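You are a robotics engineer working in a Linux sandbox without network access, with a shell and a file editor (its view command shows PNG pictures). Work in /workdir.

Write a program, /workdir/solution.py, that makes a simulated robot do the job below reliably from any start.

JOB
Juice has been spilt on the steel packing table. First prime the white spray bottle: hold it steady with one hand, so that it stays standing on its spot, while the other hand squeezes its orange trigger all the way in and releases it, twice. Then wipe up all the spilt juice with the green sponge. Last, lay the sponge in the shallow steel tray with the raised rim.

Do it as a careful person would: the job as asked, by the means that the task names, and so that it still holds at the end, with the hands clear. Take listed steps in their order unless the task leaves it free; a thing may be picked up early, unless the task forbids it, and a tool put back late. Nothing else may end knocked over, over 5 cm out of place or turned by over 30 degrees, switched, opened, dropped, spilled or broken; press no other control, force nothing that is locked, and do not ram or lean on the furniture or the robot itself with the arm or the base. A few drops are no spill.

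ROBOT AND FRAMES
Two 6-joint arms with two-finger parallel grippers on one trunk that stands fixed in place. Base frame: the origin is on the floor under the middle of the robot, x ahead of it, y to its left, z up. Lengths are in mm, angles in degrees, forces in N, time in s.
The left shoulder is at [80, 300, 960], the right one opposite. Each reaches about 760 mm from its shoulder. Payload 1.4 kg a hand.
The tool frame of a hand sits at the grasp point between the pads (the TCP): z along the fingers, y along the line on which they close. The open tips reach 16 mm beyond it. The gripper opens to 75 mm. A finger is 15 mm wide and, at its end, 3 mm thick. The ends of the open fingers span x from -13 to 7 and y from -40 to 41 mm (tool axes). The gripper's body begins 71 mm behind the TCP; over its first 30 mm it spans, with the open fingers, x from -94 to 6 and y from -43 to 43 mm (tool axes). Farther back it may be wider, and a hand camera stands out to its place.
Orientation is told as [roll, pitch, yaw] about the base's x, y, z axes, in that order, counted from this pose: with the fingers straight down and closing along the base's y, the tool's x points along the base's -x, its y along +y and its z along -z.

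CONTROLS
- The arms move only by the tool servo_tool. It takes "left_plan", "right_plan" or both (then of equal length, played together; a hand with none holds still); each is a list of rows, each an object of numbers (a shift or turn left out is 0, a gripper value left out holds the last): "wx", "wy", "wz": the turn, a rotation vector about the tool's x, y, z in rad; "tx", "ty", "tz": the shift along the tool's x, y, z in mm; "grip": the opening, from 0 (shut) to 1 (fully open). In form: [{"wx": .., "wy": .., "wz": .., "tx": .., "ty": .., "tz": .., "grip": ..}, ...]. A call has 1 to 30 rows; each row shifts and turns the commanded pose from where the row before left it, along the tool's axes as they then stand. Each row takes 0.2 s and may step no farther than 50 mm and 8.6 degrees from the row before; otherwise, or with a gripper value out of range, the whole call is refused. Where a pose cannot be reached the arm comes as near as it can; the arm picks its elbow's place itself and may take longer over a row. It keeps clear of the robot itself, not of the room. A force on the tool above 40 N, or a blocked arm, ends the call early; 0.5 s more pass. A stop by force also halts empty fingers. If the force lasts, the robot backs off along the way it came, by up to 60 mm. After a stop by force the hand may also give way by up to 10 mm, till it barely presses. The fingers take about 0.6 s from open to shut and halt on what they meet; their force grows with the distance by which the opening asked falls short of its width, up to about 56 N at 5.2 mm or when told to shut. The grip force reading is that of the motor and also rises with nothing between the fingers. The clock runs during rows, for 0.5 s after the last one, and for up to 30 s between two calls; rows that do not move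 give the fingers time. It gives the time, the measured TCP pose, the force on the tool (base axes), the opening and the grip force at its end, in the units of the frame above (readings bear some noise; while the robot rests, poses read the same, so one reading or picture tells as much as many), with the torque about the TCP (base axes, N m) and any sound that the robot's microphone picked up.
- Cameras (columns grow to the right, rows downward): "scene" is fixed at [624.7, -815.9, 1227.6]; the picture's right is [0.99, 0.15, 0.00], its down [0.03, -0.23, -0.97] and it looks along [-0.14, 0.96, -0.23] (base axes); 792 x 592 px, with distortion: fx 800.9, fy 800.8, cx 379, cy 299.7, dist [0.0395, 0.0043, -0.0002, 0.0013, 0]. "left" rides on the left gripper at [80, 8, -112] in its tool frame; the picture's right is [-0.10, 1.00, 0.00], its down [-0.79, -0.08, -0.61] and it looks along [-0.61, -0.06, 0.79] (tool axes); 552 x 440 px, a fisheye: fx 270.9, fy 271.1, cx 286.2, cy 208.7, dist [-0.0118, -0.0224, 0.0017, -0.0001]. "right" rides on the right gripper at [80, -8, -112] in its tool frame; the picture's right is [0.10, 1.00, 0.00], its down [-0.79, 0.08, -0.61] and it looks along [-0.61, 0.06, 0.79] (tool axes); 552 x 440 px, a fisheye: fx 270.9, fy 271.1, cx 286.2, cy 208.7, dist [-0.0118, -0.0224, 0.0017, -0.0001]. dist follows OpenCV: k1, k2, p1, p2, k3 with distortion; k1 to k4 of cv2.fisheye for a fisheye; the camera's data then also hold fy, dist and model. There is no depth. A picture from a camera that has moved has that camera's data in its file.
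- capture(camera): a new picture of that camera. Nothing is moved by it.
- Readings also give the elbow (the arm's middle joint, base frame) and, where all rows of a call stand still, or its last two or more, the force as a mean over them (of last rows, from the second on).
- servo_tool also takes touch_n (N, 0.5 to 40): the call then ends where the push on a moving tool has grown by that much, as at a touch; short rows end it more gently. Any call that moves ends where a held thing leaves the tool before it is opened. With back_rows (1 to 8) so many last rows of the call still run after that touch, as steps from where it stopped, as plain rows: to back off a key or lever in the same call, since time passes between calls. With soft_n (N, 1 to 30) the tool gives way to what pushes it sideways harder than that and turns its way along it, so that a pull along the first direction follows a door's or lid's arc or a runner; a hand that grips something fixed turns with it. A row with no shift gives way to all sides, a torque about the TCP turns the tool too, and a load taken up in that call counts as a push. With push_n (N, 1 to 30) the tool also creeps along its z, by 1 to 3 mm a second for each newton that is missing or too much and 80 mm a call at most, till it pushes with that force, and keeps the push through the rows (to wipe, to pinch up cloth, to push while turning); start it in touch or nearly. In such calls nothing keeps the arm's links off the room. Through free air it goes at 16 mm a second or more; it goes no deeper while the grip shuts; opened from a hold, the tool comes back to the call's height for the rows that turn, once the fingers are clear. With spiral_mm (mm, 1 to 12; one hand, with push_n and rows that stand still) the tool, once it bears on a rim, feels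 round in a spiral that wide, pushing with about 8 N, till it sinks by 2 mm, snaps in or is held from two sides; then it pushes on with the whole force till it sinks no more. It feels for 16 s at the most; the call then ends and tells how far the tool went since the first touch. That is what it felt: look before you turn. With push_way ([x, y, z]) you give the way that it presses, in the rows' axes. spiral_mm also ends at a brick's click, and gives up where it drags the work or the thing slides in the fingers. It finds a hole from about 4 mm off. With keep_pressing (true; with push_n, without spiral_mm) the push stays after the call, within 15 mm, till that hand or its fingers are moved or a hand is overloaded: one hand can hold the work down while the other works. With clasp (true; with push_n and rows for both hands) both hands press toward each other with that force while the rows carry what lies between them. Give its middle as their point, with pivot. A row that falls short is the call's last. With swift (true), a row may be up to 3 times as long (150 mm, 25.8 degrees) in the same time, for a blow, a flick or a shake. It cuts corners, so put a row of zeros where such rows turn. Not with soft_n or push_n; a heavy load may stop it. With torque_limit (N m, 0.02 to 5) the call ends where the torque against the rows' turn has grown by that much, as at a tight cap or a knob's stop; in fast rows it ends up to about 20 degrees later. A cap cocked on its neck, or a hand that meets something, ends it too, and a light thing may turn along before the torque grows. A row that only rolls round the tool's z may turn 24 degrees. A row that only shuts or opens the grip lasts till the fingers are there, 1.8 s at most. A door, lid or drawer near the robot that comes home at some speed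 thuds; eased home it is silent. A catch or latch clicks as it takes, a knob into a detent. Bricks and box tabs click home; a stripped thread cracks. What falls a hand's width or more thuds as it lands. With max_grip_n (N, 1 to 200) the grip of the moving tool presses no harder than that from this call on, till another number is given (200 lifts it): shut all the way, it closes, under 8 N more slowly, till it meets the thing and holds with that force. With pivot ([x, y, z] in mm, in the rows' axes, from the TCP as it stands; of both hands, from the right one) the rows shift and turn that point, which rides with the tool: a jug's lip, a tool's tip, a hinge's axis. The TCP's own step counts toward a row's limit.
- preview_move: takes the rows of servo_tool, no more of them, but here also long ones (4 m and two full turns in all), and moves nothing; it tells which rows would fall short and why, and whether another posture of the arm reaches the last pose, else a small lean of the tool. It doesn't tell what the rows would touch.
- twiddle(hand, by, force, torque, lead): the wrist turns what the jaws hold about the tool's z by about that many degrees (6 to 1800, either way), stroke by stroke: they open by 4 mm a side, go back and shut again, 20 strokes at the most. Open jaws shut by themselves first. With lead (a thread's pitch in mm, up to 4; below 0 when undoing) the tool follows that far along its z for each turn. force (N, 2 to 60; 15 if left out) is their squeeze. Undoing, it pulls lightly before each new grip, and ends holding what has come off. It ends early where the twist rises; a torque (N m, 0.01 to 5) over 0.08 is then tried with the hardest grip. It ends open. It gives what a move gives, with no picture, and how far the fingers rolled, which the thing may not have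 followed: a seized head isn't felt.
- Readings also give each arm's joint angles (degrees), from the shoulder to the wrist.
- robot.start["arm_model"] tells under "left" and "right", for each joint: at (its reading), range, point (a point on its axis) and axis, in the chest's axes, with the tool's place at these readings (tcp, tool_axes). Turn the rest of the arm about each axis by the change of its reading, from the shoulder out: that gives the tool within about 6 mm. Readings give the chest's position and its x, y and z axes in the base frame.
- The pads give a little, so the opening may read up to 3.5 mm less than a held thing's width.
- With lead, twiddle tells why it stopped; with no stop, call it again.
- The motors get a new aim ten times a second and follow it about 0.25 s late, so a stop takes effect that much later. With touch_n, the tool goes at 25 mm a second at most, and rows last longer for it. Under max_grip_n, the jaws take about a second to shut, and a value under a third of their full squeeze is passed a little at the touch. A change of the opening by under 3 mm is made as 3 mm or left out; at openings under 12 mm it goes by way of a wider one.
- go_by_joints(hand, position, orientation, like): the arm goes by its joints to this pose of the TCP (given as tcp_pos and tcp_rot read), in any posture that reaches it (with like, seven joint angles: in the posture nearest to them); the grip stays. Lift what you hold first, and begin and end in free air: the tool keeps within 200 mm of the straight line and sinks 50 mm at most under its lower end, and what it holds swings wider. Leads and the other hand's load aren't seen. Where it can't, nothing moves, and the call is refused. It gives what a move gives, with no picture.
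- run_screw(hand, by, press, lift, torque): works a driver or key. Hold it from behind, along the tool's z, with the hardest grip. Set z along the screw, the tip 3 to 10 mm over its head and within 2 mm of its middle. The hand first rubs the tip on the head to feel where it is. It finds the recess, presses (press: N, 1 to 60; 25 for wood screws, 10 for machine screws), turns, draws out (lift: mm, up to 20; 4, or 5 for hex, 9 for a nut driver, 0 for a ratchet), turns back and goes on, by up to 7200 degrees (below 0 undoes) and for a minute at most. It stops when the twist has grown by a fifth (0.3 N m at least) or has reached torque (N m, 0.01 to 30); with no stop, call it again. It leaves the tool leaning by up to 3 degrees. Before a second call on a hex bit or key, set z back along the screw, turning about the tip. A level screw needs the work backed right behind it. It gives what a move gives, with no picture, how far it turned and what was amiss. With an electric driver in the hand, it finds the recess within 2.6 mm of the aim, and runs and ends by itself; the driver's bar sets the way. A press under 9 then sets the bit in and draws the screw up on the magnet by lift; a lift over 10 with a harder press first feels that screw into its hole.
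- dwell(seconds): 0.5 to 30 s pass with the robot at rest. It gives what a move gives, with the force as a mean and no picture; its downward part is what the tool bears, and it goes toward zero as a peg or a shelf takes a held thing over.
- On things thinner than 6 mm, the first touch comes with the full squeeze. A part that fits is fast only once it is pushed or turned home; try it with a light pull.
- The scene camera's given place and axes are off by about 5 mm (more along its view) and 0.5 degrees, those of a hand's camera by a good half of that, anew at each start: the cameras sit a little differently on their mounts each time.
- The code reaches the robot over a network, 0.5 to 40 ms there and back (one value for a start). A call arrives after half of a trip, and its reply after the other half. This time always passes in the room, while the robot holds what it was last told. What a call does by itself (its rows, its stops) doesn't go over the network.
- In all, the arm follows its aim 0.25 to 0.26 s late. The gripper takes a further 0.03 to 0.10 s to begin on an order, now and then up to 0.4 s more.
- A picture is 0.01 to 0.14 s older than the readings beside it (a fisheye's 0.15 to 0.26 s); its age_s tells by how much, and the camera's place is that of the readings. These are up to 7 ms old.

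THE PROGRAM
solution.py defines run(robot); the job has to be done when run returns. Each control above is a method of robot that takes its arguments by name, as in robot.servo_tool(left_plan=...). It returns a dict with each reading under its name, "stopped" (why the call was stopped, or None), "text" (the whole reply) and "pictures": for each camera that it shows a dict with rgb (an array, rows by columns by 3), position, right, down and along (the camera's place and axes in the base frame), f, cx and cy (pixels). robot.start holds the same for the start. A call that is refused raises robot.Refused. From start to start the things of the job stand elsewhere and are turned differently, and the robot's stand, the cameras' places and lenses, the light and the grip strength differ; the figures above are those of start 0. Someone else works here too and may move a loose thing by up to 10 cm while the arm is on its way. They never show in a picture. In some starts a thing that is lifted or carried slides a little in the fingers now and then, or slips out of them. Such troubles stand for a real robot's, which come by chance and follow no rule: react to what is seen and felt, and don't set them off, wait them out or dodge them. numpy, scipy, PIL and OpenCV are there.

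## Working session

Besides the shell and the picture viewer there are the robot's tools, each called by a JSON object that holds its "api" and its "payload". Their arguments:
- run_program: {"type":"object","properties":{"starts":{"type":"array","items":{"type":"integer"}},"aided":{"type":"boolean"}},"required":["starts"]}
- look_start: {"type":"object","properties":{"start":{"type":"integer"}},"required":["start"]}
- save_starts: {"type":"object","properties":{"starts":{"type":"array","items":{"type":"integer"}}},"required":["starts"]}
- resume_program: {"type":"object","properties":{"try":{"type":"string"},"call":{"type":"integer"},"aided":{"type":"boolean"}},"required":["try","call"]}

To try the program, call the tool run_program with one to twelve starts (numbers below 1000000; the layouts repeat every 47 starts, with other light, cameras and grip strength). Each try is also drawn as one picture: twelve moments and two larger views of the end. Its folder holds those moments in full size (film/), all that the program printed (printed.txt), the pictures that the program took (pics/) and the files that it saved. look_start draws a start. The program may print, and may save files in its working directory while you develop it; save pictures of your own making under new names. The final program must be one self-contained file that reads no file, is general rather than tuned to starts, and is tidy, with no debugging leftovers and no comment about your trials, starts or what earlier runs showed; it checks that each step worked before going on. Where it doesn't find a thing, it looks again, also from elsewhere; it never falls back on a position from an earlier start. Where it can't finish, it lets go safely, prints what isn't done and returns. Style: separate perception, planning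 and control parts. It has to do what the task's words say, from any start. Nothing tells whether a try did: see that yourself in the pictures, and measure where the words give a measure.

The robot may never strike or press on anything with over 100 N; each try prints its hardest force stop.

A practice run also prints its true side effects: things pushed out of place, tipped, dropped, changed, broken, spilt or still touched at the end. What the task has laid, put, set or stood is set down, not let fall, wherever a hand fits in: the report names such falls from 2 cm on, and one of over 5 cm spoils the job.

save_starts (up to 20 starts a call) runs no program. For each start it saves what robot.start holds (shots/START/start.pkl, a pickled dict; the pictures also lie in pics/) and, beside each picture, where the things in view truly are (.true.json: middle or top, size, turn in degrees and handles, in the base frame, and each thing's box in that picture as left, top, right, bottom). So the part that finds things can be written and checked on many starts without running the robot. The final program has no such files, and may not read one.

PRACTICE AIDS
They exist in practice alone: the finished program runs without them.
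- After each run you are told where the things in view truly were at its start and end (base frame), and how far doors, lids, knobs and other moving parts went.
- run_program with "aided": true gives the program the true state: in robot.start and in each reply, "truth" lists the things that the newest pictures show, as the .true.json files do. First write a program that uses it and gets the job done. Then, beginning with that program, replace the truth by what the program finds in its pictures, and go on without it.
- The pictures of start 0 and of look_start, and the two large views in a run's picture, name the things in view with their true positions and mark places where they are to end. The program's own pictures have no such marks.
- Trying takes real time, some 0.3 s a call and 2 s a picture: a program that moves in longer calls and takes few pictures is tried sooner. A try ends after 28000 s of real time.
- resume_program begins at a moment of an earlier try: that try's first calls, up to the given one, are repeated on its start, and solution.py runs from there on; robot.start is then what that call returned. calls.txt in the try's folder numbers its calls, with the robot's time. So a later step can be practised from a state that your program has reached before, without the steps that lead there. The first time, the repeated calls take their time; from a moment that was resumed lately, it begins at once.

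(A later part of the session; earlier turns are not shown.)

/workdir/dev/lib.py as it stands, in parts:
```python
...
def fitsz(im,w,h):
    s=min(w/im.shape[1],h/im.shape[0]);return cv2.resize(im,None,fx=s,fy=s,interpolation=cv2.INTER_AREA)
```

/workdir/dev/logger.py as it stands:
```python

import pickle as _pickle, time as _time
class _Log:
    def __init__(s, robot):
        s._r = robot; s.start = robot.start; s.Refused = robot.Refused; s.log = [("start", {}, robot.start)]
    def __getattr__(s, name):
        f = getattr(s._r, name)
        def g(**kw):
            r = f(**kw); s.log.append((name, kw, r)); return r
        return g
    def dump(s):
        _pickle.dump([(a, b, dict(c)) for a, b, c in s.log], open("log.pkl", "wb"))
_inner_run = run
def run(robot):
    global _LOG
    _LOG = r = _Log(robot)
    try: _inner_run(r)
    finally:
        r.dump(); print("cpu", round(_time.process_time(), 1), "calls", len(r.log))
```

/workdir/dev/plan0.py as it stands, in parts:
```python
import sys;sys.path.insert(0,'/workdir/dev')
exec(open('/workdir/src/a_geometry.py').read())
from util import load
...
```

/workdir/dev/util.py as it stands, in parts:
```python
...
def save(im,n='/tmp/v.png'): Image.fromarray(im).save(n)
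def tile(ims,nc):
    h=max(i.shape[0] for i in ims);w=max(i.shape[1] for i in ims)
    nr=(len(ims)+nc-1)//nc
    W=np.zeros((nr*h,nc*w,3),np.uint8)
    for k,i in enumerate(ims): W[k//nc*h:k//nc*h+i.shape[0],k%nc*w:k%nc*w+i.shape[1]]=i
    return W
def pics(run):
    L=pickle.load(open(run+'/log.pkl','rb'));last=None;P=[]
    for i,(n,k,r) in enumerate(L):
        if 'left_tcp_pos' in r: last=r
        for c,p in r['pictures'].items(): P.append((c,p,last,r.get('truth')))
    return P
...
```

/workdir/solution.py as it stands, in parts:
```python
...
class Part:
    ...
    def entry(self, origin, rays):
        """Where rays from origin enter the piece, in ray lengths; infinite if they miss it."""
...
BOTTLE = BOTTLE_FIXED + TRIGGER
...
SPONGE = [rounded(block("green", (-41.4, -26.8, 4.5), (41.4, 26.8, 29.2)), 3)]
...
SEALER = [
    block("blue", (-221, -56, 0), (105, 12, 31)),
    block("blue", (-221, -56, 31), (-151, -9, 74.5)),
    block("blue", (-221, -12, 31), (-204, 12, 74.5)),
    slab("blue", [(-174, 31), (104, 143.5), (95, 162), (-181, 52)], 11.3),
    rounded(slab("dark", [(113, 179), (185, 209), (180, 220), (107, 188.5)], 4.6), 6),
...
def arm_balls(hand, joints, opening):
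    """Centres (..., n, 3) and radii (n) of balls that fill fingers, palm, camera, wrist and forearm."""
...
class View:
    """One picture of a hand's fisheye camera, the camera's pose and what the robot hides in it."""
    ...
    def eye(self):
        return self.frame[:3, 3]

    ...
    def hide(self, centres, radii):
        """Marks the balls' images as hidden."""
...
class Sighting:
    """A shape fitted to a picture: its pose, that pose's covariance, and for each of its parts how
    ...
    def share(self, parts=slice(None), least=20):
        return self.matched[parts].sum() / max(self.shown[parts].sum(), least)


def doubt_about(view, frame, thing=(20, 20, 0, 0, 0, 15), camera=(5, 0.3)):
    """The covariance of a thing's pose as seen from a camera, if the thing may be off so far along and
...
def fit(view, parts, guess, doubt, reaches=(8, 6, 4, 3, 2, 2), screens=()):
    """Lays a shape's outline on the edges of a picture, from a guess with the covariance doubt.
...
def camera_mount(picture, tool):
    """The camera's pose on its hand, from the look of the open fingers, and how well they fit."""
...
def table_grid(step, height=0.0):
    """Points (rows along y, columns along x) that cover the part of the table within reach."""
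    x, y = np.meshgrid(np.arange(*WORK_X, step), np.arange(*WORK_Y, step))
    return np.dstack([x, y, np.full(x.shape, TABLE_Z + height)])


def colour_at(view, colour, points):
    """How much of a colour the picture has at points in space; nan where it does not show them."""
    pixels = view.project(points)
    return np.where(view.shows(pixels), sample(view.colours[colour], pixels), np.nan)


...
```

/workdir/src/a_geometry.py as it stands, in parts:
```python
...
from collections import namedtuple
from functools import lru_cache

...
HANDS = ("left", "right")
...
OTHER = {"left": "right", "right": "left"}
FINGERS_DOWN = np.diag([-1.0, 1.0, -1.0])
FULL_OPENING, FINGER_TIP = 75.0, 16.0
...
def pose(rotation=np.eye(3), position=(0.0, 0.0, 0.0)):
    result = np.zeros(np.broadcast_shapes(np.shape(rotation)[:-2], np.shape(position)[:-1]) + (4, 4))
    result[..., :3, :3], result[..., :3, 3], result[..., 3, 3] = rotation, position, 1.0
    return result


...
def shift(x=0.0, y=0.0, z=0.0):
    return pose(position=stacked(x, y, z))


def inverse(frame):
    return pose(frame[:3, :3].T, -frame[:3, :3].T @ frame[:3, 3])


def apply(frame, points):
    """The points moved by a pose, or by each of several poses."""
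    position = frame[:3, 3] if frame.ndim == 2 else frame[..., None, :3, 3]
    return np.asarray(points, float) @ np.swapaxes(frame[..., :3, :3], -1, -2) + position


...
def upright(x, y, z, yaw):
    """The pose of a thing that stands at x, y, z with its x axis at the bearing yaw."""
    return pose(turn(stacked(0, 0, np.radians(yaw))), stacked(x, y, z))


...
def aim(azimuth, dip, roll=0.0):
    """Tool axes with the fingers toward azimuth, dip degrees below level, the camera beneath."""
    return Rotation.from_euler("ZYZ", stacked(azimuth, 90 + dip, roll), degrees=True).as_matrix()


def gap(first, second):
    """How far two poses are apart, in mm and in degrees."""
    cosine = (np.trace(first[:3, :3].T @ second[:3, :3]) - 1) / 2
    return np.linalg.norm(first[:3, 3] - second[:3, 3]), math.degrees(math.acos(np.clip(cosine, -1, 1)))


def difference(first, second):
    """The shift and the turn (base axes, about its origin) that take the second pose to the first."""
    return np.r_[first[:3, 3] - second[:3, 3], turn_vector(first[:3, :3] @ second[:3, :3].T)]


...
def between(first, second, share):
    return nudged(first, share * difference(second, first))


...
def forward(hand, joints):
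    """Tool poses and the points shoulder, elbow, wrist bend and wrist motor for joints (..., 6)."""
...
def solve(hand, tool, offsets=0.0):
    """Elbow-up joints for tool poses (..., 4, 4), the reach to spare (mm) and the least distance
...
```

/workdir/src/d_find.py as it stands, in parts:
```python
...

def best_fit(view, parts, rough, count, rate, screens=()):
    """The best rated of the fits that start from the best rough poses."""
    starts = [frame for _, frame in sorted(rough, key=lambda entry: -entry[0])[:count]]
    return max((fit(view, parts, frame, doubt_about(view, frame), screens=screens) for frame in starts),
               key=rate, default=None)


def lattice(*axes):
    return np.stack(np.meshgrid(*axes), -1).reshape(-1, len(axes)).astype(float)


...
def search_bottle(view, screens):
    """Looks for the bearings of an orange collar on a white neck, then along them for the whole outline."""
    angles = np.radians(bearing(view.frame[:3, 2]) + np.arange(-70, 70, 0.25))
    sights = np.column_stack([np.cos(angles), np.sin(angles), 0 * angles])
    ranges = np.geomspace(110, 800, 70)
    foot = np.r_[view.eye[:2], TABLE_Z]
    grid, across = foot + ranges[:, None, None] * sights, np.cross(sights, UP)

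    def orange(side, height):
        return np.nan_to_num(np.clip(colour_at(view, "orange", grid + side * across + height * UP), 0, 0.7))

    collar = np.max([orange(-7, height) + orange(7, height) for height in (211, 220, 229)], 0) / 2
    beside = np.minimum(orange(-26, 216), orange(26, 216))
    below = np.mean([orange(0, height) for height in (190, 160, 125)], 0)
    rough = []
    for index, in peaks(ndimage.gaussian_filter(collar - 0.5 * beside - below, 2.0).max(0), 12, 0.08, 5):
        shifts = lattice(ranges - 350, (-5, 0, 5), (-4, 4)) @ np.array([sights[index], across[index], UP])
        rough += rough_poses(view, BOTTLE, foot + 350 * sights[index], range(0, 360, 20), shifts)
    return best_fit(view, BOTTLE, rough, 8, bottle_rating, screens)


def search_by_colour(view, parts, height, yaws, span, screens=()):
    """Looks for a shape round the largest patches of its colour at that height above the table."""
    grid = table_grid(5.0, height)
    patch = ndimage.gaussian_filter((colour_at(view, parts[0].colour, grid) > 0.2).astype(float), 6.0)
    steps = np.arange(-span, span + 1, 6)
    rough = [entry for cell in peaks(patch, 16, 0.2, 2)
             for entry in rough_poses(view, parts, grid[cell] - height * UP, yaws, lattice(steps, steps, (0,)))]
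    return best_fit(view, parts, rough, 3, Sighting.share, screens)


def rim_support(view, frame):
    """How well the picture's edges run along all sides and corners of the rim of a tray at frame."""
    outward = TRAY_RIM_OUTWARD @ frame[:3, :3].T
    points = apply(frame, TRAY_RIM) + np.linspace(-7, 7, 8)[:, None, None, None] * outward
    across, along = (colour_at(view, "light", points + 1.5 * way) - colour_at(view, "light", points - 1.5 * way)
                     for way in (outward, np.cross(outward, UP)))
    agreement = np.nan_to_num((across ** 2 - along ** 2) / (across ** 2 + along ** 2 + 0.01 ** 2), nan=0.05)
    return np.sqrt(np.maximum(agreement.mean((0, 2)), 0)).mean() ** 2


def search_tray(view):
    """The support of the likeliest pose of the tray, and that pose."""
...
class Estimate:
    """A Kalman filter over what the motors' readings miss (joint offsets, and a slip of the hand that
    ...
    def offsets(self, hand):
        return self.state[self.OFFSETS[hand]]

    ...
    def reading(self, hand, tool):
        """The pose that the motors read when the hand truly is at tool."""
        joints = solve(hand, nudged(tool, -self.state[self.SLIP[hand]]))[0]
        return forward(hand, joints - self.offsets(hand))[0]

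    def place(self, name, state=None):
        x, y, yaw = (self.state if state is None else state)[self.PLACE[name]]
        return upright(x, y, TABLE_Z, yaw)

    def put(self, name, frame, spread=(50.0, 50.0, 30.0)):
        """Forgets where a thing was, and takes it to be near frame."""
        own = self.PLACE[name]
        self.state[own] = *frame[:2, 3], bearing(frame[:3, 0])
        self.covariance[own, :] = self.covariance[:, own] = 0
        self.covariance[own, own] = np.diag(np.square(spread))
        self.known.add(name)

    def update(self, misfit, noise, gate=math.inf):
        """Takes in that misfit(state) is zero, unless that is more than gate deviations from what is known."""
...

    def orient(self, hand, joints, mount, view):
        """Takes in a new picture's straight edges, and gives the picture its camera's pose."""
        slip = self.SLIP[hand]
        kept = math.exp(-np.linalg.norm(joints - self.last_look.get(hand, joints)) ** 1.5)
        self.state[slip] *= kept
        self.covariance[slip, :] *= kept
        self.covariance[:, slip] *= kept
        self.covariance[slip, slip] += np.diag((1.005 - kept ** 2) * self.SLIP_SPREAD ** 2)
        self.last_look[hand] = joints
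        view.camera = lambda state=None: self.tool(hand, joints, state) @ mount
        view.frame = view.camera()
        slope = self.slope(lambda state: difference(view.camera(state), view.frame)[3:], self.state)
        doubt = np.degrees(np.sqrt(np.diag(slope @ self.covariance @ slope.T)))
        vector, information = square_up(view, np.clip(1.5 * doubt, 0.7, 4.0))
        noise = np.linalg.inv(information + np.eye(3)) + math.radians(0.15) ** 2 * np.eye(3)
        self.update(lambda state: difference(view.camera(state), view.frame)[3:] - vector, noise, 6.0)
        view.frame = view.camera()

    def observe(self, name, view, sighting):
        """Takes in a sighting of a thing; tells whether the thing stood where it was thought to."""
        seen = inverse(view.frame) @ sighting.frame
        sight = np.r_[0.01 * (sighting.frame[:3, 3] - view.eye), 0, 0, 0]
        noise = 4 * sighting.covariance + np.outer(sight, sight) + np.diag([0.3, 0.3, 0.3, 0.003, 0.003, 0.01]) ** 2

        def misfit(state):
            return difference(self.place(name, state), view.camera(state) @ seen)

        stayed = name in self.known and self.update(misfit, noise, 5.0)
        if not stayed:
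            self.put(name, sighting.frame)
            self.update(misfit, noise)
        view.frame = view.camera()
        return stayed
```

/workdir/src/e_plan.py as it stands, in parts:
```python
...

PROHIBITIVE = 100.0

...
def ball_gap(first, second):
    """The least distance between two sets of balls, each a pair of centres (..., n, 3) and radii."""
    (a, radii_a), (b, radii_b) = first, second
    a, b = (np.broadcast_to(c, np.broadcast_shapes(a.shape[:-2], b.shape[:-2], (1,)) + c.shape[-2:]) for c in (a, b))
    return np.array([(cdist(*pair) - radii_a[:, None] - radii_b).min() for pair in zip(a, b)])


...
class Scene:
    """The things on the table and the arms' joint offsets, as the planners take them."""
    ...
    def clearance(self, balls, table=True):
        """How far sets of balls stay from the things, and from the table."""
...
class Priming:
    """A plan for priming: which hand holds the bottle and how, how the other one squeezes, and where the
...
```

```bash
cd /workdir; cat >> src/e_plan.py <<'E'


# ----- ways through free air -----

def find_way(scene, hand, start, goal, opening, other_arm):
    """Tool poses that lead from the joints start to the joints goal, clear of all; None if there are none."""
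    def margin(joints):
        balls = arm_balls(hand, joints, opening)
        return np.minimum(scene.clearance(balls), ball_gap(balls, other_arm))

    def leg(first, second):
        return np.linspace(first, second, 2 + int(np.abs(second - first).max() / math.radians(2.5)))[1:]

    def passable(joints):
        away = cdist(forward(hand, joints)[0][:, :3, 3], forward(hand, ends)[0][:, :3, 3])
        return (margin(joints) > np.minimum(28, (at_ends - 3 + 0.08 * away).min(1))).all()

    ends = np.array([start, goal])
    at_ends = margin(ends)
    random = np.random.default_rng(0)
    for attempt in range(400):
        detour = random.normal(0, 1, (2, 6)) * math.radians(1.5 * math.sqrt(attempt))
        stops = np.linspace(start, goal, 4)[1:3] + detour * 0.5 + detour[::-1] * 0.5 * (attempt % 2)
        stops = [start, *np.clip(stops, np.minimum(VIA_LOW, ends.min(0)), np.maximum(VIA_HIGH, ends.max(0))), goal]
        joints = np.vstack([leg(*pair) for pair in zip(stops, stops[1:])])
        if passable(joints[::5]) and passable(joints):
            return list(forward(hand, joints)[0])
    return None
E
sed -i 's/^PROHIBITIVE = 100.0/PROHIBITIVE = 100.0\nVIA_LOW, VIA_HIGH = np.radians([-40, -25, 30, -75, 15, -100]), np.radians([60, 90, 150, 78, 165, 100])/' src/e_plan.py
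python3 - <<'E'
s=open('/workdir/src/d_find.py').read()
a=s.index('def best_fit(');b=s.index('def lattice(')
s=s[:a]+'''def refined(view, parts, rough, count, screens):
    """The fits that start from the best rough poses."""
    starts = [frame for _, frame in sorted(rough, key=lambda entry: -entry[0])[:count]]
    return [fit(view, parts, frame, doubt_about(view, frame), screens=screens) for frame in starts]


'''+s[b:]
s=s.replace("return best_fit(view, BOTTLE, rough, 8, bottle_rating, screens)","return refined(view, BOTTLE, rough, 10, screens)")
s=s.replace("return best_fit(view, parts, rough, 3, Sighting.share, screens)","return refined(view, parts, rough, 3, screens)")
s=s.replace("def search_by_colour(view, parts, height, yaws, span, screens=()):","def search_by_colour(parts, height, yaws, span, view, screens):")
s=s.replace('''def rim_support(''','''Shape = namedtuple("Shape", "parts search rating")
SHAPES = {
    "bottle": Shape(BOTTLE, search_bottle, bottle_rating),
    "sponge": Shape(SPONGE, partial(search_by_colour, SPONGE, 20, range(0, 180, 15), 12),
                    lambda sighting: sighting.share(least=50) ** 2),
    "sealer": Shape(SEALER, partial(search_by_colour, SEALER, 40, range(0, 360, 90), 150),
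                    lambda sighting: 1.1 * sighting.share(least=120)),
}


def rim_support(''')
s=s.replace('''    def orient(self, hand, joints, mount, view):
        """Takes in a new picture's straight edges, and gives the picture its camera's pose."""''','''    def orient(self, hand, joints, view):
        """Takes in the straight edges of a new picture."""''')
s=s.replace('''        view.camera = lambda state=None: self.tool(hand, joints, state) @ mount
        view.frame = view.camera()
''','')
s=s.replace('''        seen = inverse(view.frame) @ sighting.frame
''','''        seen = inverse(view.frame) @ sighting.frame
        if name == "sponge" and gap(self.place(name), sighting.frame)[1] > 90:
            seen = seen @ upright(0, 0, 0, 180)
''').replace("self.put(name, sighting.frame)","self.put(name, view.frame @ seen)")
s+='''

class Eyes:
    """Takes pictures with the hands' cameras and feeds what they show to the estimate."""

    GOOD = 0.58

    def __init__(self, arms):
        self.arms, self.estimate = arms, arms.estimate
        self.mounts = {hand: [] for hand in HANDS}

    def look(self, hand):
        arms, joints = self.arms, self.arms.joints(hand)
        picture = arms.robot.capture(camera=hand)["pictures"][hand]
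        if len(self.mounts[hand]) < 3 and arms.opening(hand) > FULL_OPENING - 1:
            self.mounts[hand].append(camera_mount(picture, arms.read_pose(hand)))
        view = View(picture)
        given = (inverse(arms.read_pose(hand)) @ view.frame, 0.4)
        mount = max(self.mounts[hand] + [given], key=lambda entry: entry[1])[0]
        view.camera = lambda state=None: self.estimate.tool(hand, joints, state) @ mount
        view.frame = view.camera()
        for arm in HANDS:
            centres, radii = arms.balls(arm)
            view.hide(centres, radii + (3 if arm == hand else 8))
        self.estimate.orient(hand, joints, view)
        return view

    def screens(self, name):
        return [(part, self.estimate.place(other)) for other in SHAPES
                if other != name and other in self.estimate.known for part in SHAPES[other].parts]

    def track(self, name, view):
        """Looks for a thing where it is thought to be; tells whether it is there."""
        shape, guess = SHAPES[name], self.estimate.place(name)
        doubt = doubt_about(view, guess, (4, 4, 0, 0, 0, 5), (4, 0.25))
        first = np.clip(10 * view.focal[0] / np.linalg.norm(guess[:2, 3] - view.eye[:2]), 6, 20)
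        sighting = fit(view, shape.parts, guess, doubt, np.geomspace(first, 2, 8).round(), self.screens(name))
        LOG("track", name, round(shape.rating(sighting), 2), sighting.shown.sum(), difference(sighting.frame, guess) * [1, 1, 1, 57, 57, 57])
        return shape.rating(sighting) > self.GOOD and self.estimate.observe(name, view, sighting)

    def find(self, name, views):
        """Looks for a thing anywhere in the pictures, which have to agree; tells whether it was found."""
        shape, screens = SHAPES[name], self.screens(name)
        choices = []
        for view in views:
            view.frame = view.camera()
        for view in views:
            for found in sorted(shape.search(view, screens), key=shape.rating)[-4:]:
                sightings = [found if other is view else
                             fit(other, shape.parts, found.frame,
                                 9 * found.covariance + doubt_about(other, found.frame, (2, 2, 0, 0, 0, 3)), screens=screens)
                             for other in views]
                choices.append(sorted(zip(map(shape.rating, sightings), views, sightings), key=lambda entry: -entry[0]))
        best = max(choices, key=lambda choice: sum(entry[0] for entry in choice), default=[])
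        good = [entry for entry in best if entry[0] > self.GOOD]
        LOG("find", name, [round(entry[0], 2) for entry in best])
        for _, view, sighting in good:
            self.estimate.observe(name, view, sighting)
        return bool(good)
'''
open('/workdir/src/d_find.py','w').write(s)
s=open('/workdir/src/a_geometry.py').read()
s=s.replace("import lru_cache","import lru_cache, partial")
open('/workdir/src/a_geometry.py','w').write(s)
E
cat > src/f_control.py <<'E'


# =============================================================================
# CONTROL
# =============================================================================

class Halt(Exception):
    """A step cannot be finished."""


class Arms:
    """Moves the hands to true poses, going by the readings and the estimate of their errors."""

    def __init__(self, robot):
        self.robot, self.readings, self.estimate = robot, dict(robot.start), Estimate()

    def joints(self, hand):
        return np.radians(np.delete(self.readings[hand + "_joint angles"], 2))

    def read_pose(self, hand):
        rotation = Rotation.from_euler("xyz", self.readings[hand + "_tcp_rot"], degrees=True).as_matrix()
        return pose(rotation @ FINGERS_DOWN, self.readings[hand + "_tcp_pos"])

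    def tool(self, hand):
        return self.estimate.tool(hand, self.joints(hand))

    def opening(self, hand):
        return self.readings[hand + "_width"]

    def balls(self, hand):
        joints = self.joints(hand) + self.estimate.offsets(hand)
        centres, radii = arm_balls(hand, joints, self.opening(hand))
        return apply(self.tool(hand) @ inverse(forward(hand, joints)[0]), centres), radii

    def servo(self, hand, poses, openings=None, **options):
        """Steps through poses, given as the motors read them; tells whether it got to the last."""
        rows = []
        for index, (before, after) in enumerate(zip([self.read_pose(hand)] + poses, poses)):
            step = inverse(before) @ after
            rows.append(dict(zip(("tx", "ty", "tz", "wx", "wy", "wz"), map(float, difference(step, pose())))))
            if openings is not None:
                rows[-1]["grip"] = float(np.clip(openings[index] / FULL_OPENING, 0, 1))
        for first in range(0, len(rows), 30):
            reply = self.robot.servo_tool(**{hand + "_plan": rows[first:first + 30]}, **options)
            self.readings.update(reply)
            if reply["stopped"] or "out of reach" in reply["text"]:
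                LOG("servo stop", hand, reply["stopped"], [l for l in reply["text"].split("\n") if "reach" in l])
                return False
        return True

    def follow(self, hand, tools, step=35.0, **options):
        """Moves along true poses by step mm a row at most, and comes to rest."""
        here = self.read_pose(hand)
        corners = [here] + [self.estimate.reading(hand, tool) for tool in tools]
        rows = np.r_[0, np.cumsum([np.max(np.divide(gap(*pair), (step, min(step / 4, 7)))) + 1e-6
                                   for pair in zip(corners, corners[1:])])]
        marks = np.interp(np.linspace(0, rows[-1], math.ceil(rows[-1]) + 1)[1:-1], rows, range(len(rows)))
        poses = [between(corners[int(mark)], corners[int(mark) + 1], mark % 1) for mark in marks]
        return self.servo(hand, poses + [corners[-1]] * 3, **options)

    def settle(self, hand, tool, step=12.0, within=1.0):
        """Moves straight to a true pose and makes up for what the soft joints fall short."""
        for _ in range(4):
            if gap(self.tool(hand), tool)[0] > within and not self.follow(hand, [tool], step):
                break
        return gap(self.tool(hand), tool)[0] < within + 2.5

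    def grip(self, hand, opening, force=200):
        self.servo(hand, [self.read_pose(hand)] * 2, [opening] * 2, max_grip_n=force)
        return self.opening(hand)
E
cat > dev/e4.py <<'E'
def run(robot):
    arms=Arms(robot);eyes=Eyes(arms);E=arms.estimate
    def scene(): return Scene({n:E.place(n) for n in E.known},{h:E.offsets(h) for h in HANDS},np.zeros((0,3)))
    def travel(h,T):
        w=find_way(scene(),h,solve(h,arms.tool(h))[0],solve(h,T)[0],75,arms.balls(OTHER[h]));LOG('way',len(w));return arms.follow(h,w)
    def tr(): return [(t['name'][:12],t['centre'],t.get('yaw'),{k:v for k,v in t.items() if k in('angle','now','tilt')}) for t in arms.readings['truth'] if 'spray' in t['name']]
    for h in HANDS: arms.follow(h,[pose(aim(0,85),(*arms.tool(h)[:2,3],1015))])
    steep={'left':pose(aim(-25,58),(370,150,1120)),'right':pose(aim(10,58),(370,-190,1120))};sh={'left':pose(aim(-10,22),(360,220,1150)),'right':pose(aim(40,22),(340,-100,1150))}
    V=[]
    for h in HANDS: arms.follow(h,[steep[h]]);V.append(eyes.look(h))
    eyes.find('sponge',V);eyes.find('sealer',V);m,F=search_tray(V[1]);E.put('tray',F);V=[]
    for h in HANDS:
        arms.follow(h,[sh[h]]);V.append(eyes.look(h));eyes.track('sealer',V[-1])
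    eyes.find('bottle',V)
    p=min((Priming(scene(),h,0) for h in HANDS),key=lambda p:p.cost);LOG(p.holder,p.cost,p.hold.tool[:3,3],p.hold.width,p.squeeze.tool[:3,3],p.squeeze.width)
    LOG([t for t in arms.readings['truth'] if 'spray' in t['name']])
    for h,g in((p.holder,p.hold),(p.squeezer,p.squeeze)):
        travel(h,E.place('bottle')@g.tool@shift(z=-85));eyes.track('bottle',eyes.look(h))
        for b in(40,0,0):
            LOG(arms.settle(h,E.place('bottle')@g.tool@shift(z=-b)));eyes.track('bottle',eyes.look(h))
        if h==p.holder: LOG('hold',arms.grip(h,0,15),tr());eyes.look(h)
    h=p.squeezer;B=E.place('bottle');R0=arms.read_pose(h);prev=0
    for w in(69,66,63,60,57,54,51,48,45,42,60,66,75):
        s=np.clip(p.squeeze.width-w,0,14)/2
        arms.servo(h,[shift(*(-(s-prev)*B[:3,0]))@arms.read_pose(h)]*2,[w]*2);prev=s
        LOG(w,arms.opening(h),arms.readings[h+'_finger_force'],(arms.read_pose(h)-R0)[:3,3]@B[:3,:3],tr())
        if w in(42,75): eyes.look(h);robot.capture(camera='scene')
    arms.settle(h,arms.tool(h)@shift(z=-85));travel(h,sh[h]);h=p.holder;arms.grip(h,75);arms.settle(h,arms.tool(h)@shift(z=-85));travel(h,sh[h])
E
cat >> dev/logger.py <<'E'
_LINES=[]
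def LOG(*a):
    np.set_printoptions(precision=1,suppress=True,linewidth=200,legacy='1.25')
    open("log.txt","a").write("%d %.0fs "%(len(_LOG.log)-1,[r for _,_,r in _LOG.log if "time_s" in r][-1]["time_s"])+" ".join(str(round(x,2)) if isinstance(x,float) else str(x) for x in a)+"\n")
E
echo "def LOG(*a): print(*a)" >> dev/lib.py
cat src/*.py dev/e4.py dev/logger.py > solution.py
```

```text
(no output)
```

{"api": "run_program", "payload": {"starts": [29,0], "aided": true}}

```text
start 29: the program ran to its end; ended at 101 s after 68 calls; force stops 0; side effects: none; picture: runs/007_start29/film.png
truly, at the start (base frame, mm): spray bottle middle [642.0, 26.0, 1035.0], turned 128.0 degrees; third spray bottle trigger middle [664.0, -3.0, 1125.0], turned to -0.0 degrees (shut 0.0, open 20.0); sponge middle [430.0, 80.0, 915.0]; shallow steel tray middle [575.0, -255.0, 911.0], turned 175.0 degrees; label scale print button middle [566.0, -538.0, 919.0], slid to -0.0 (shut 0.0, open 3.0); label scale tare button middle [566.0, -572.0, 919.0], slid to -0.0 (shut 0.0, open 3.0); label scale middle [676.0, -480.0, 909.0], turned -90.0 degrees; label scale pan middle [700.0, -480.0, 929.0], slid to 0.2 (shut 0.0, open 9.0)
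truly, at the end (base frame, mm): spray bottle middle [642.0, 26.0, 1035.0], turned 128.0 degrees; third spray bottle trigger middle [664.0, -3.0, 1125.0], turned to -0.0 degrees (shut 0.0, open 20.0); sponge middle [430.0, 80.0, 915.0]; shallow steel tray middle [575.0, -255.0, 911.0], turned 175.0 degrees; bag sealer bar middle [713.0, -27.0, 1019.0], turned to 22.0 degrees (shut 0.0, open 22.0)
truly, parts that move: third spray bottle trigger turns from 0 (shut) to 20 (open) degrees: -0 at the start, -0 to 20 on the way, -0 at the end; label scale print button slides from 0 (shut) to 3 (open) mm: -0 at the start, -0 to -0 on the way, -0 at the end; label scale tare button slides from 0 (shut) to 3 (open) mm: -0 at the start, -0 to -0 on the way, -0 at the end; label scale pan slides from 0 (shut) to 9 (open) mm: 0.2 at the start, 0.2 to 0.2 on the way, 0.2 at the end; bag sealer bar turns from 0 (shut) to 22 (open) degrees: 22 at the start, 22 to 22 on the way, 22 at the end; stopcock turns from 90 (shut) to 0 (open) degrees: 0 at the start, 0 to 0 on the way, 0 at the end
cpu 26.3 calls 69

start 0: the program ran to its end; ended at 96 s after 64 calls; force stops 0; side effects: none; picture: runs/007_start0/film.png
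truly, at the start (base frame, mm): spray bottle middle [696.0, 127.0, 1035.0], turned -60.0 degrees; third spray bottle trigger middle [678.0, 159.0, 1125.0], turned to -0.0 degrees (shut 0.0, open 20.0); sponge middle [480.0, 180.0, 915.0]; shallow steel tray middle [595.0, -175.0, 911.0], turned 1.0 degrees; label scale print button middle [605.0, -438.0, 919.0], slid to -0.0 (shut 0.0, open 3.0); label scale tare button middle [605.0, -472.0, 919.0], slid to -0.0 (shut 0.0, open 3.0); label scale middle [715.0, -380.0, 909.0], turned -90.0 degrees; rye loaf middle [548.0, -650.0, 937.0], turned 20.0 degrees; label scale pan middle [739.0, -380.0, 929.0], slid to 0.2 (shut 0.0, open 9.0)
truly, at the end (base frame, mm): spray bottle middle [696.0, 127.0, 1035.0], turned -61.0 degrees; third spray bottle trigger middle [678.0, 159.0, 1125.0], turned to -0.0 degrees (shut 0.0, open 20.0); sponge middle [480.0, 180.0, 915.0]; shallow steel tray middle [595.0, -175.0, 911.0], turned 1.0 degrees; bag sealer bar middle [763.0, 73.0, 1019.0], turned to 22.0 degrees (shut 0.0, open 22.0)
truly, parts that move: third spray bottle trigger turns from 0 (shut) to 20 (open) degrees: -0 at the start, -0 to 20 on the way, -0 at the end; label scale print button slides from 0 (shut) to 3 (open) mm: -0 at the start, -0 to -0 on the way, -0 at the end; label scale tare button slides from 0 (shut) to 3 (open) mm: -0 at the start, -0 to -0 on the way, -0 at the end; label scale pan slides from 0 (shut) to 9 (open) mm: 0.2 at the start, 0.2 to 0.2 on the way, 0.2 at the end; bag sealer bar turns from 0 (shut) to 22 (open) degrees: 22 at the start, 22 to 22 on the way, 22 at the end; stopcock turns from 90 (shut) to 0 (open) degrees: 0 at the start, 0 to 0 on the way, 0 at the end
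cpu 23.5 calls 65
```

```bash
cd /workdir; cut -c1-700 runs/007_start29/log.txt | sed "s/\[('spray.*//" ; sed "s/\[('spray.*//;s/\[{'name.*//" runs/007_start0/log.txt; cd dev; python3 -c "
from lib import *
ims=[]
for s in (29,0):
    P=pics('../runs/007_start%d'%s)
    ims+=[P[-9][1]['rgb'][::-1,::-1],P[-5][1]['rgb'][::-1,::-1],P[-4][1]['rgb'][::-1,::-1]]
    print([t for t in P[-3][3] if 'spray' in t['name']])
save(tile(ims,3))"
```

```text
6 8s find sponge [1.0, 1.0]
6 8s find sealer [0.68, 0.58]
8 16s track sealer 0.66 278 [ 0.4  4.7  5.2 -0.3 -0.1 -1.1]
10 19s track sealer 0.59 281 [-1.8 -1.4 -2.5 -0.1  0.1  1. ]
10 19s find bottle [0.94, 0.84]
10 19s left 0.17 [-22.9   0.3 128.4] 46.38 [ 15.3  -7.8 201.3] 63.79
10 19s [{'name': 'spray bottle', 'centre': [642.0, 26.0, 1035.0], 'size': [111.0, 58.0, 270.0], 'yaw': 128.0, 'tilt': 0, 'foot_top_z': [900.0, 1170.0]}, {'name': 'third spray bottle trigger', 'centre': [664.0, -3.0, 1125.0], 'handles': [[669.0, -8.0, 1120.0]], 'moves': 'turns', 'axis': [0.78, 0.62, 0.0], 'pivot': [662.0, 1.0, 1148.0], 'now': -0.0, 'shut_open': [0.0, 20.0]}]
10 19s way 30
12 36s track bottle 0.38 175 [-8.6  0.2 -2.3 -0.   0.1 -2.3]
14 40s True
15 40s track bottle 0.35 185 [-12.1   2.6  -3.9   0.    0.1  -3.5]
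19 45s True
20 45s track bottle 0.51 155 [-9.  -2.4 -1.7  0.   0.   1.2]
24 50s True
25 50s track bottle 0.51 154 [-8.6  0.  -2.5 -0.   0.1 -0.1]
26 53s hold 48.5 
27 53s way 24
29 56s track bottle 0.64 287 [ 0.8  1.   4.8 -0.2 -0.2 -1.4]
33 61s True
34 61s track bottle 0.61 313 [-0.8  1.3  0.7 -0.1 -0.2 -0.2]
36 65s True
37 65s track bottle 0.5 320 [-0.6  0.9  1.4 -0.   0.1 -0.4]
41 70s False
42 70s track bottle 0.53 325 [-0.4 -0.7  1.4 -0.1  0.1 -1. ]
43 71s 69 69.0 0.0 [ 0.1  0.  -0.1] 
44 72s 66 65.9 0.1 [ 0.1  0.  -0.1] 
45 73s 63 63.0 0.1 [ 0.2 -0.1  0. ] 
46 75s servo stop right stopped in row 2 (right hand): the held thing left the tool; the commanded pose is now the measured one []
46 75s 60 58.9 5.6 [-1.   0.2 -0.6] 
47 76s servo stop right stopped in row 2 (right hand): the held thing left the tool; the commanded pose is now the measured one []
47 76s 57 57.0 6.0 [-2.   0.4 -0.9] 
48 77s servo stop right stopped in row 2 (right hand): the held thing left the tool; the commanded pose is now the measured one []
48 77s 54 53.3 7.6 [-3.7  0.1 -1.4] 
49 78s servo stop right stopped in row 2 (right hand): the held thing left the tool; the commanded pose is now the measured one []
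49 78s 51 50.9 9.4 [-5.4  0.4 -1.1] 
50 79s servo stop right stopped in row 2 (right hand): the held thing left the tool; the commanded pose is now the measured one []
50 79s 48 48.0 56.0 [-5.4  0.3 -1.1] 
51 80s 45 48.2 30.9 [-5.3  0.2 -1.2] 
52 81s 42 47.8 57.6 [-5.2  0.3 -1.2] 
55 82s 60 60.6 4.1 [ 1.6 -0.7 -1.4] 
56 83s 66 65.6 0.1 [ 0.7 -0.6 -0.3] 
57 85s 75 74.6 0.1 [-0.1 -0.7 -0.1] 
63 91s way 24
67 98s way 30
6 8s find sponge [1.0, 1.0]
6 8s find sealer [0.84, 0.74]
8 15s track sealer 0.65 285 [ 2.1  1.7  5.8 -0.2 -0.1 -1. ]
10 18s track sealer 0.66 292 [-1.7  2.1  0.8 -0.1 -0.   1.7]
10 18s find bottle [0.87, 0.83]
10 18s left 3.02 [ 36.6  -0.  254.4] 24.8 [ 14.7   7.6 197.4] 64.2
10 18s 
10 18s way 33
12 33s track bottle 0.64 222 [-3.7  2.2 -6.6  0.1  0.  -0.7]
16 39s True
17 39s track bottle 0.6 251 [-1.  -2.7 -2.1  0.   0.1 -0.2]
19 42s True
20 42s track bottle 0.51 235 [ 1.4 -2.6 -0.5 -0.   0.1  1. ]
20 42s True
21 42s track bottle 0.56 236 [ 2.  -3.1  0.3 -0.   0.   1.1]
22 47s hold 24.1 
23 47s way 36
25 51s track bottle 0.67 185 [-1.4 -0.2 -0.6  0.1 -0.2  2.9]
27 54s True
28 54s track bottle 0.71 207 [ 3.2 -3.3 -1.1  0.  -0.2  0.5]
32 59s False
33 59s track bottle 0.52 193 [ 1.8  1.6  2.5  0.1 -0.1  0.8]
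37 64s True
38 64s track bottle 0.48 194 [ 1.8  1.5  4.   0.  -0.1  0.2]
39 66s 69 69.0 0.0 [0.3 0.3 0.6] 
40 66s 66 66.1 0.0 [0.3 0.4 1. ] 
41 68s 63 62.9 0.0 [0.1 0.4 0.9] 
42 68s 60 60.0 0.5 [-1.5  0.2  1. ] 
43 69s 57 57.7 4.3 [-2.2  0.1  0.7] 
44 70s 54 54.8 5.1 [-3.3 -0.1  0.3] 
45 72s servo stop right stopped in row 2 (right hand): the held thing left the tool; the commanded pose is now the measured one []
45 72s 51 49.9 6.1 [-4.8  0.4 -0.8] 
46 73s servo stop right stopped in row 2 (right hand): the held thing left the tool; the commanded pose is now the measured one []
46 73s 48 47.3 7.2 [-5.4  0.5 -0.8] 
47 74s servo stop right stopped in row 2 (right hand): the held thing left the tool; the commanded pose is now the measured one []
47 74s 45 44.7 8.5 [-5.8  0.5 -1. ] 
48 75s 42 42.6 10.8 [-6.   0.5 -1.2] 
51 76s 60 59.7 0.1 [-0.5  0.7 -1.9] 
52 77s 66 65.8 0.1 [ 1.1  0.9 -1.5] 
53 79s 75 74.8 0.0 [ 0.6  0.8 -1.4] 
57 83s way 36
63 93s way 33
[{'name': 'spray bottle', 'centre': [642.0, 26.0, 1035.0], 'size': [111.0, 58.0, 270.0], 'yaw': 128.0, 'tilt': 0, 'foot_top_z': [900.0, 1170.0]}, {'name': 'third spray bottle trigger', 'centre': [661.0, 4.0, 1125.0], 'handles': [[663.0, 0.0, 1118.0]], 'moves': 'turns', 'axis': [0.78, 0.62, 0.0], 'pivot': [663.0, 1.0, 1148.0], 'now': 20.0, 'shut_open': [0.0, 20.0]}]
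[{'name': 'spray bottle', 'centre': [696.0, 128.0, 1035.0], 'size': [111.0, 58.0, 270.0], 'yaw': -61.0, 'tilt': 0, 'foot_top_z': [900.0, 1170.0]}, {'name': 'third spray bottle trigger', 'centre': [682.0, 153.0, 1125.0], 'handles': [[680.0, 157.0, 1118.0]], 'moves': 'turns', 'axis': [-0.88, -0.48, 0.0], 'pivot': [680.0, 156.0, 1148.0], 'now': 20.0, 'shut_open': [0.0, 20.0]}]
```

View /tmp/v.png

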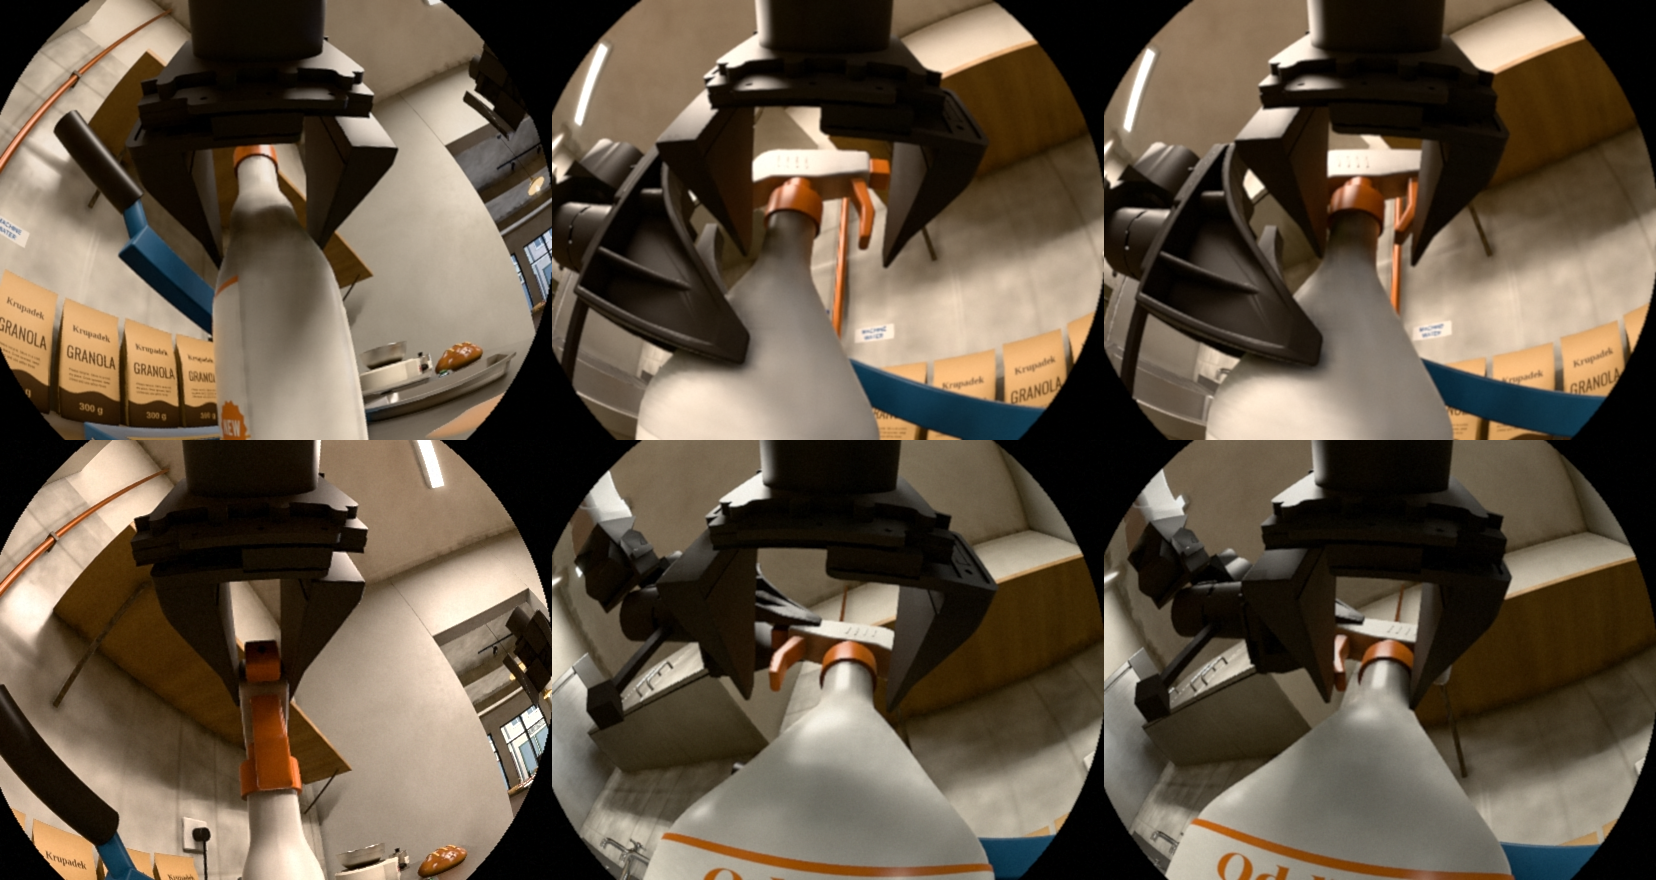

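```bash
cd /workdir; python3 - <<'E'
s=open('dev/e4.py').read()
s=s[:s.index("    p=min((Priming")]+'''    def tr(): return [(t['centre'],t.get('yaw'),t.get('tilt'),t.get('foot_top_z')) for t in arms.readings['truth'] if 'sponge' in t['name']]
    def st(n): LOG(n,arms.tool(h)[:3,3],arms.opening(h),arms.readings[h+'_finger_force'],arms.readings[h+'_ft_force'],tr())
    h='right';travel('left',pose(aim(-55,50),(400,230,1110)));v=eyes.look('left')
    g=table_grid(2.);S=E.place('sealer')[:3,3]+[-185,-42,0];m=(colour_at(v,'juice',g)>.3)&(np.linalg.norm(g-S,axis=2)<90);sp=g[m];LOG(sp.min(0),sp.max(0))
    G=pose(aim(0,55),(-8,0,24))
    if E.place('sponge')[0,0]<0: E.put('sponge',E.place('sponge')@upright(0,0,0,180),(3,3,3))
    for b in(90,45,0):
        T=shift(z=b)@E.place('sponge')@G
        if b==90: travel(h,T)
        arms.settle(h,T);eyes.track('sponge',eyes.look(h));st('at')
    for f in(8,15,25,40): arms.grip(h,0,f);st('grip')
    eyes.look(h);T0=arms.tool(h);arms.follow(h,[shift(z=40)@T0]);st('lift');eyes.look(h)
    c=sp.mean(0);T=pose(aim(20,55),(c[0]-8,c[1]-85,T0[2,3]));arms.follow(h,[shift(z=40)@T]);arms.settle(h,shift(z=12)@T);st('above')
    for i in range(7):
        arms.servo(h,[shift(z=-3)@arms.read_pose(h)]*3);st('down')
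    for i in range(4):
        arms.servo(h,[shift(y=10*k)@arms.read_pose(h) for k in range(1,5)]);st('wipe');eyes.look('left')
    for i in range(2):
        arms.servo(h,[shift(y=-10*k)@arms.read_pose(h) for k in range(1,9)],push_n=6,push_way=[float(x) for x in -arms.tool(h)[2,:3]]);st('pushwipe');eyes.look('left');eyes.look(h)
    LOG(arms.readings['text'])
    arms.follow(h,[shift(z=60)@arms.tool(h)]);st('up');eyes.look('left')
'''
open('dev/e5.py','w').write(s)
E
cat src/*.py dev/e5.py dev/logger.py > solution.py
```

```text
(no output)
```

{"api": "run_program", "payload": {"starts": [29], "aided": true}}

```text
start 29: the program ran to its end; ended at 78 s after 59 calls; force stops 0; side effects: bake sponge is still touched; picture: runs/008_start29/film.png
truly, at the start (base frame, mm): spray bottle middle [642.0, 26.0, 1035.0], turned 128.0 degrees; third spray bottle trigger middle [664.0, -3.0, 1125.0], turned to -0.0 degrees (shut 0.0, open 20.0); sponge middle [430.0, 80.0, 915.0]; shallow steel tray middle [575.0, -255.0, 911.0], turned 175.0 degrees; label scale print button middle [566.0, -538.0, 919.0], slid to -0.0 (shut 0.0, open 3.0); label scale tare button middle [566.0, -572.0, 919.0], slid to -0.0 (shut 0.0, open 3.0); label scale middle [676.0, -480.0, 909.0], turned -90.0 degrees; label scale pan middle [700.0, -480.0, 929.0], slid to 0.2 (shut 0.0, open 9.0)
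truly, at the end (base frame, mm): spray bottle middle [642.0, 26.0, 1035.0], turned 128.0 degrees; third spray bottle trigger middle [664.0, -3.0, 1125.0], turned to -0.0 degrees (shut 0.0, open 20.0); sponge middle [518.0, -135.0, 937.0]; shallow steel tray middle [575.0, -255.0, 911.0], turned 175.0 degrees; bag sealer bar middle [713.0, -27.0, 1019.0], turned to 22.0 degrees (shut 0.0, open 22.0); label scale middle [676.0, -480.0, 909.0], turned -90.0 degrees; label scale pan middle [700.0, -480.0, 929.0], slid to 0.2 (shut 0.0, open 9.0)
truly, parts that move: third spray bottle trigger turns from 0 (shut) to 20 (open) degrees: -0 at the start, -0 to -0 on the way, -0 at the end; label scale print button slides from 0 (shut) to 3 (open) mm: -0 at the start, -0 to -0 on the way, -0 at the end; label scale tare button slides from 0 (shut) to 3 (open) mm: -0 at the start, -0 to -0 on the way, -0 at the end; label scale pan slides from 0 (shut) to 9 (open) mm: 0.2 at the start, 0.2 to 0.2 on the way, 0.2 at the end; bag sealer bar turns from 0 (shut) to 22 (open) degrees: 22 at the start, 22 to 22 on the way, 22 at the end
cpu 17.9 calls 60
```

```bash
cd /workdir; tail -n +6 runs/008_start29/log.txt | grep -v -E "^(left|chest)"; cd dev; python3 -c "
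from lib import *
P=pics('../runs/008_start29')
save(tile([fitsz(P[i][1]['rgb'][::-1,::-1],414,330) for i in (8,10,11,12,13,14,15,16,17,18,19,21)],4))"
```

```text
10 19s way 21
12 27s [482. -96. 900.] [578. -30. 900.]
12 27s way 27
17 33s track sponge 0.99 158 [ 5.5 -0.2  2.6 -0.   0.  -0.4]
17 33s at [ 419.7   74.7 1008.6] 75.0 0.1 [-2.5, -2.8, 0.0] [([430.0, 80.0, 915.0], None, None, None)]
21 37s track sponge 0.96 167 [-0.8  1.3  0.3 -0.   0.1  0. ]
21 37s at [425.6  72.  969.5] 75.0 0.1 [-0.7, -0.3, -1.4] [([430.0, 80.0, 915.0], None, None, None)]
24 41s track sponge 0.8 133 [-0.6  1.9  0.1  0.1  0.1  0.2]
24 41s at [425.7  71.8 923.8] 75.0 0.1 [2.7, 2.8, 2.1] [([430.0, 80.0, 915.0], None, None, None)]
25 44s grip [424.2  69.7 920.7] 45.8 5.0 [-1.6, -2.5, 0.4] [([431.0, 78.0, 915.0], None, None, None)]
26 45s grip [424.2  69.7 920.7] 38.6 6.5 [-1.6, -2.7, 0.0] [([431.0, 78.0, 915.0], None, None, None)]
27 46s grip [426.1  70.9 924.2] 25.3 13.7 [-4.3, -6.9, -1.8] [([432.0, 79.0, 917.0], None, None, None)]
28 47s grip [425.4  71.6 924.7] 18.2 25.4 [1.6, 0.3, 1.4] [([432.0, 79.0, 917.0], None, None, None)]
30 49s lift [425.   71.5 959.5] 15.8 32.3 [0.1, -0.7, -0.8] [([432.0, 78.0, 949.0], None, None, None)]
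36 57s above [ 519.7 -146.6  937. ] 15.7 31.8 [-0.9, 0.2, 0.9] [([527.0, -140.0, 931.0], None, None, None)]
37 58s down [ 520.1 -146.5  937.1] 15.7 32.3 [0.1, 0.3, 2.2] [([527.0, -140.0, 931.0], None, None, None)]
38 59s down [ 520.5 -146.7  934.9] 15.7 32.6 [-0.5, 0.0, 1.9] [([528.0, -140.0, 929.0], None, None, None)]
39 60s down [ 519.7 -145.7  932.3] 15.7 32.6 [0.6, 2.0, 3.4] [([527.0, -140.0, 927.0], None, None, None)]
40 61s down [ 520.4 -145.5  930.3] 15.7 32.2 [0.6, 0.6, 4.1] [([528.0, -139.0, 925.0], None, None, None)]
41 62s down [ 520.6 -145.4  928.1] 15.8 32.0 [0.3, -0.4, 3.4] [([528.0, -139.0, 923.0], None, None, None)]
42 63s down [ 521.4 -145.8  928. ] 15.8 32.4 [-0.4, -0.9, 4.5] [([529.0, -139.0, 923.0], None, None, None)]
43 64s down [ 521.7 -145.8  925.8] 15.8 32.3 [-0.6, 0.2, 4.1] [([529.0, -138.0, 921.0], None, None, None)]
44 66s wipe [ 523.2 -116.5  921.9] 15.8 33.1 [-6.4, -4.7, 0.4] [([532.0, -113.0, 917.0], None, None, None)]
46 67s wipe [522.5 -75.3 922.9] 15.8 32.9 [-7.4, -6.2, 1.4] [([531.0, -72.0, 917.0], None, None, None)]
48 69s wipe [522.9 -35.3 923.2] 15.8 33.7 [-9.1, -8.1, 0.4] [([531.0, -31.0, 917.0], None, None, None)]
50 71s wipe [521.4   6.2 924.6] 15.8 33.2 [-8.5, -7.5, 0.0] [([529.0, 10.0, 917.0], None, None, None)]
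52 73s pushwipe [526.8 -46.3 920.8] 16.0 33.9 [4.6, 5.7, 4.7] [([532.0, -35.0, 917.0], None, None, None)]
55 76s pushwipe [ 529.5 -126.2  918.1] 16.0 33.3 [4.1, 5.3, 5.1] [([536.0, -117.0, 916.0], None, None, None)]
57 76s time_s: 76.1
right_tcp_pos: [530.1, -126.5, 914.4]
right_tcp_rot: [4.3, -39.0, 19.2]
right_ft_force: [4.1, 5.3, 5.1]
right_wrist_torque: [-0.02, 0.05, -0.09]
right_width: 16.0
right_finger_force: 33.3
right_joint angles: [18.8, 27.3, 0.0, 91.7, 22.0, 85.4, -0.3]
right_elbow: [193.0, -254.9, 1195.0]
right joints allow a turn about the tool's z of: [120.0, -120.0]
58 78s up [ 513.2 -141.9  944.6] 15.8 32.9 [-5.0, -1.4, -1.7] [([518.0, -135.0, 937.0], None, None, None)]
```

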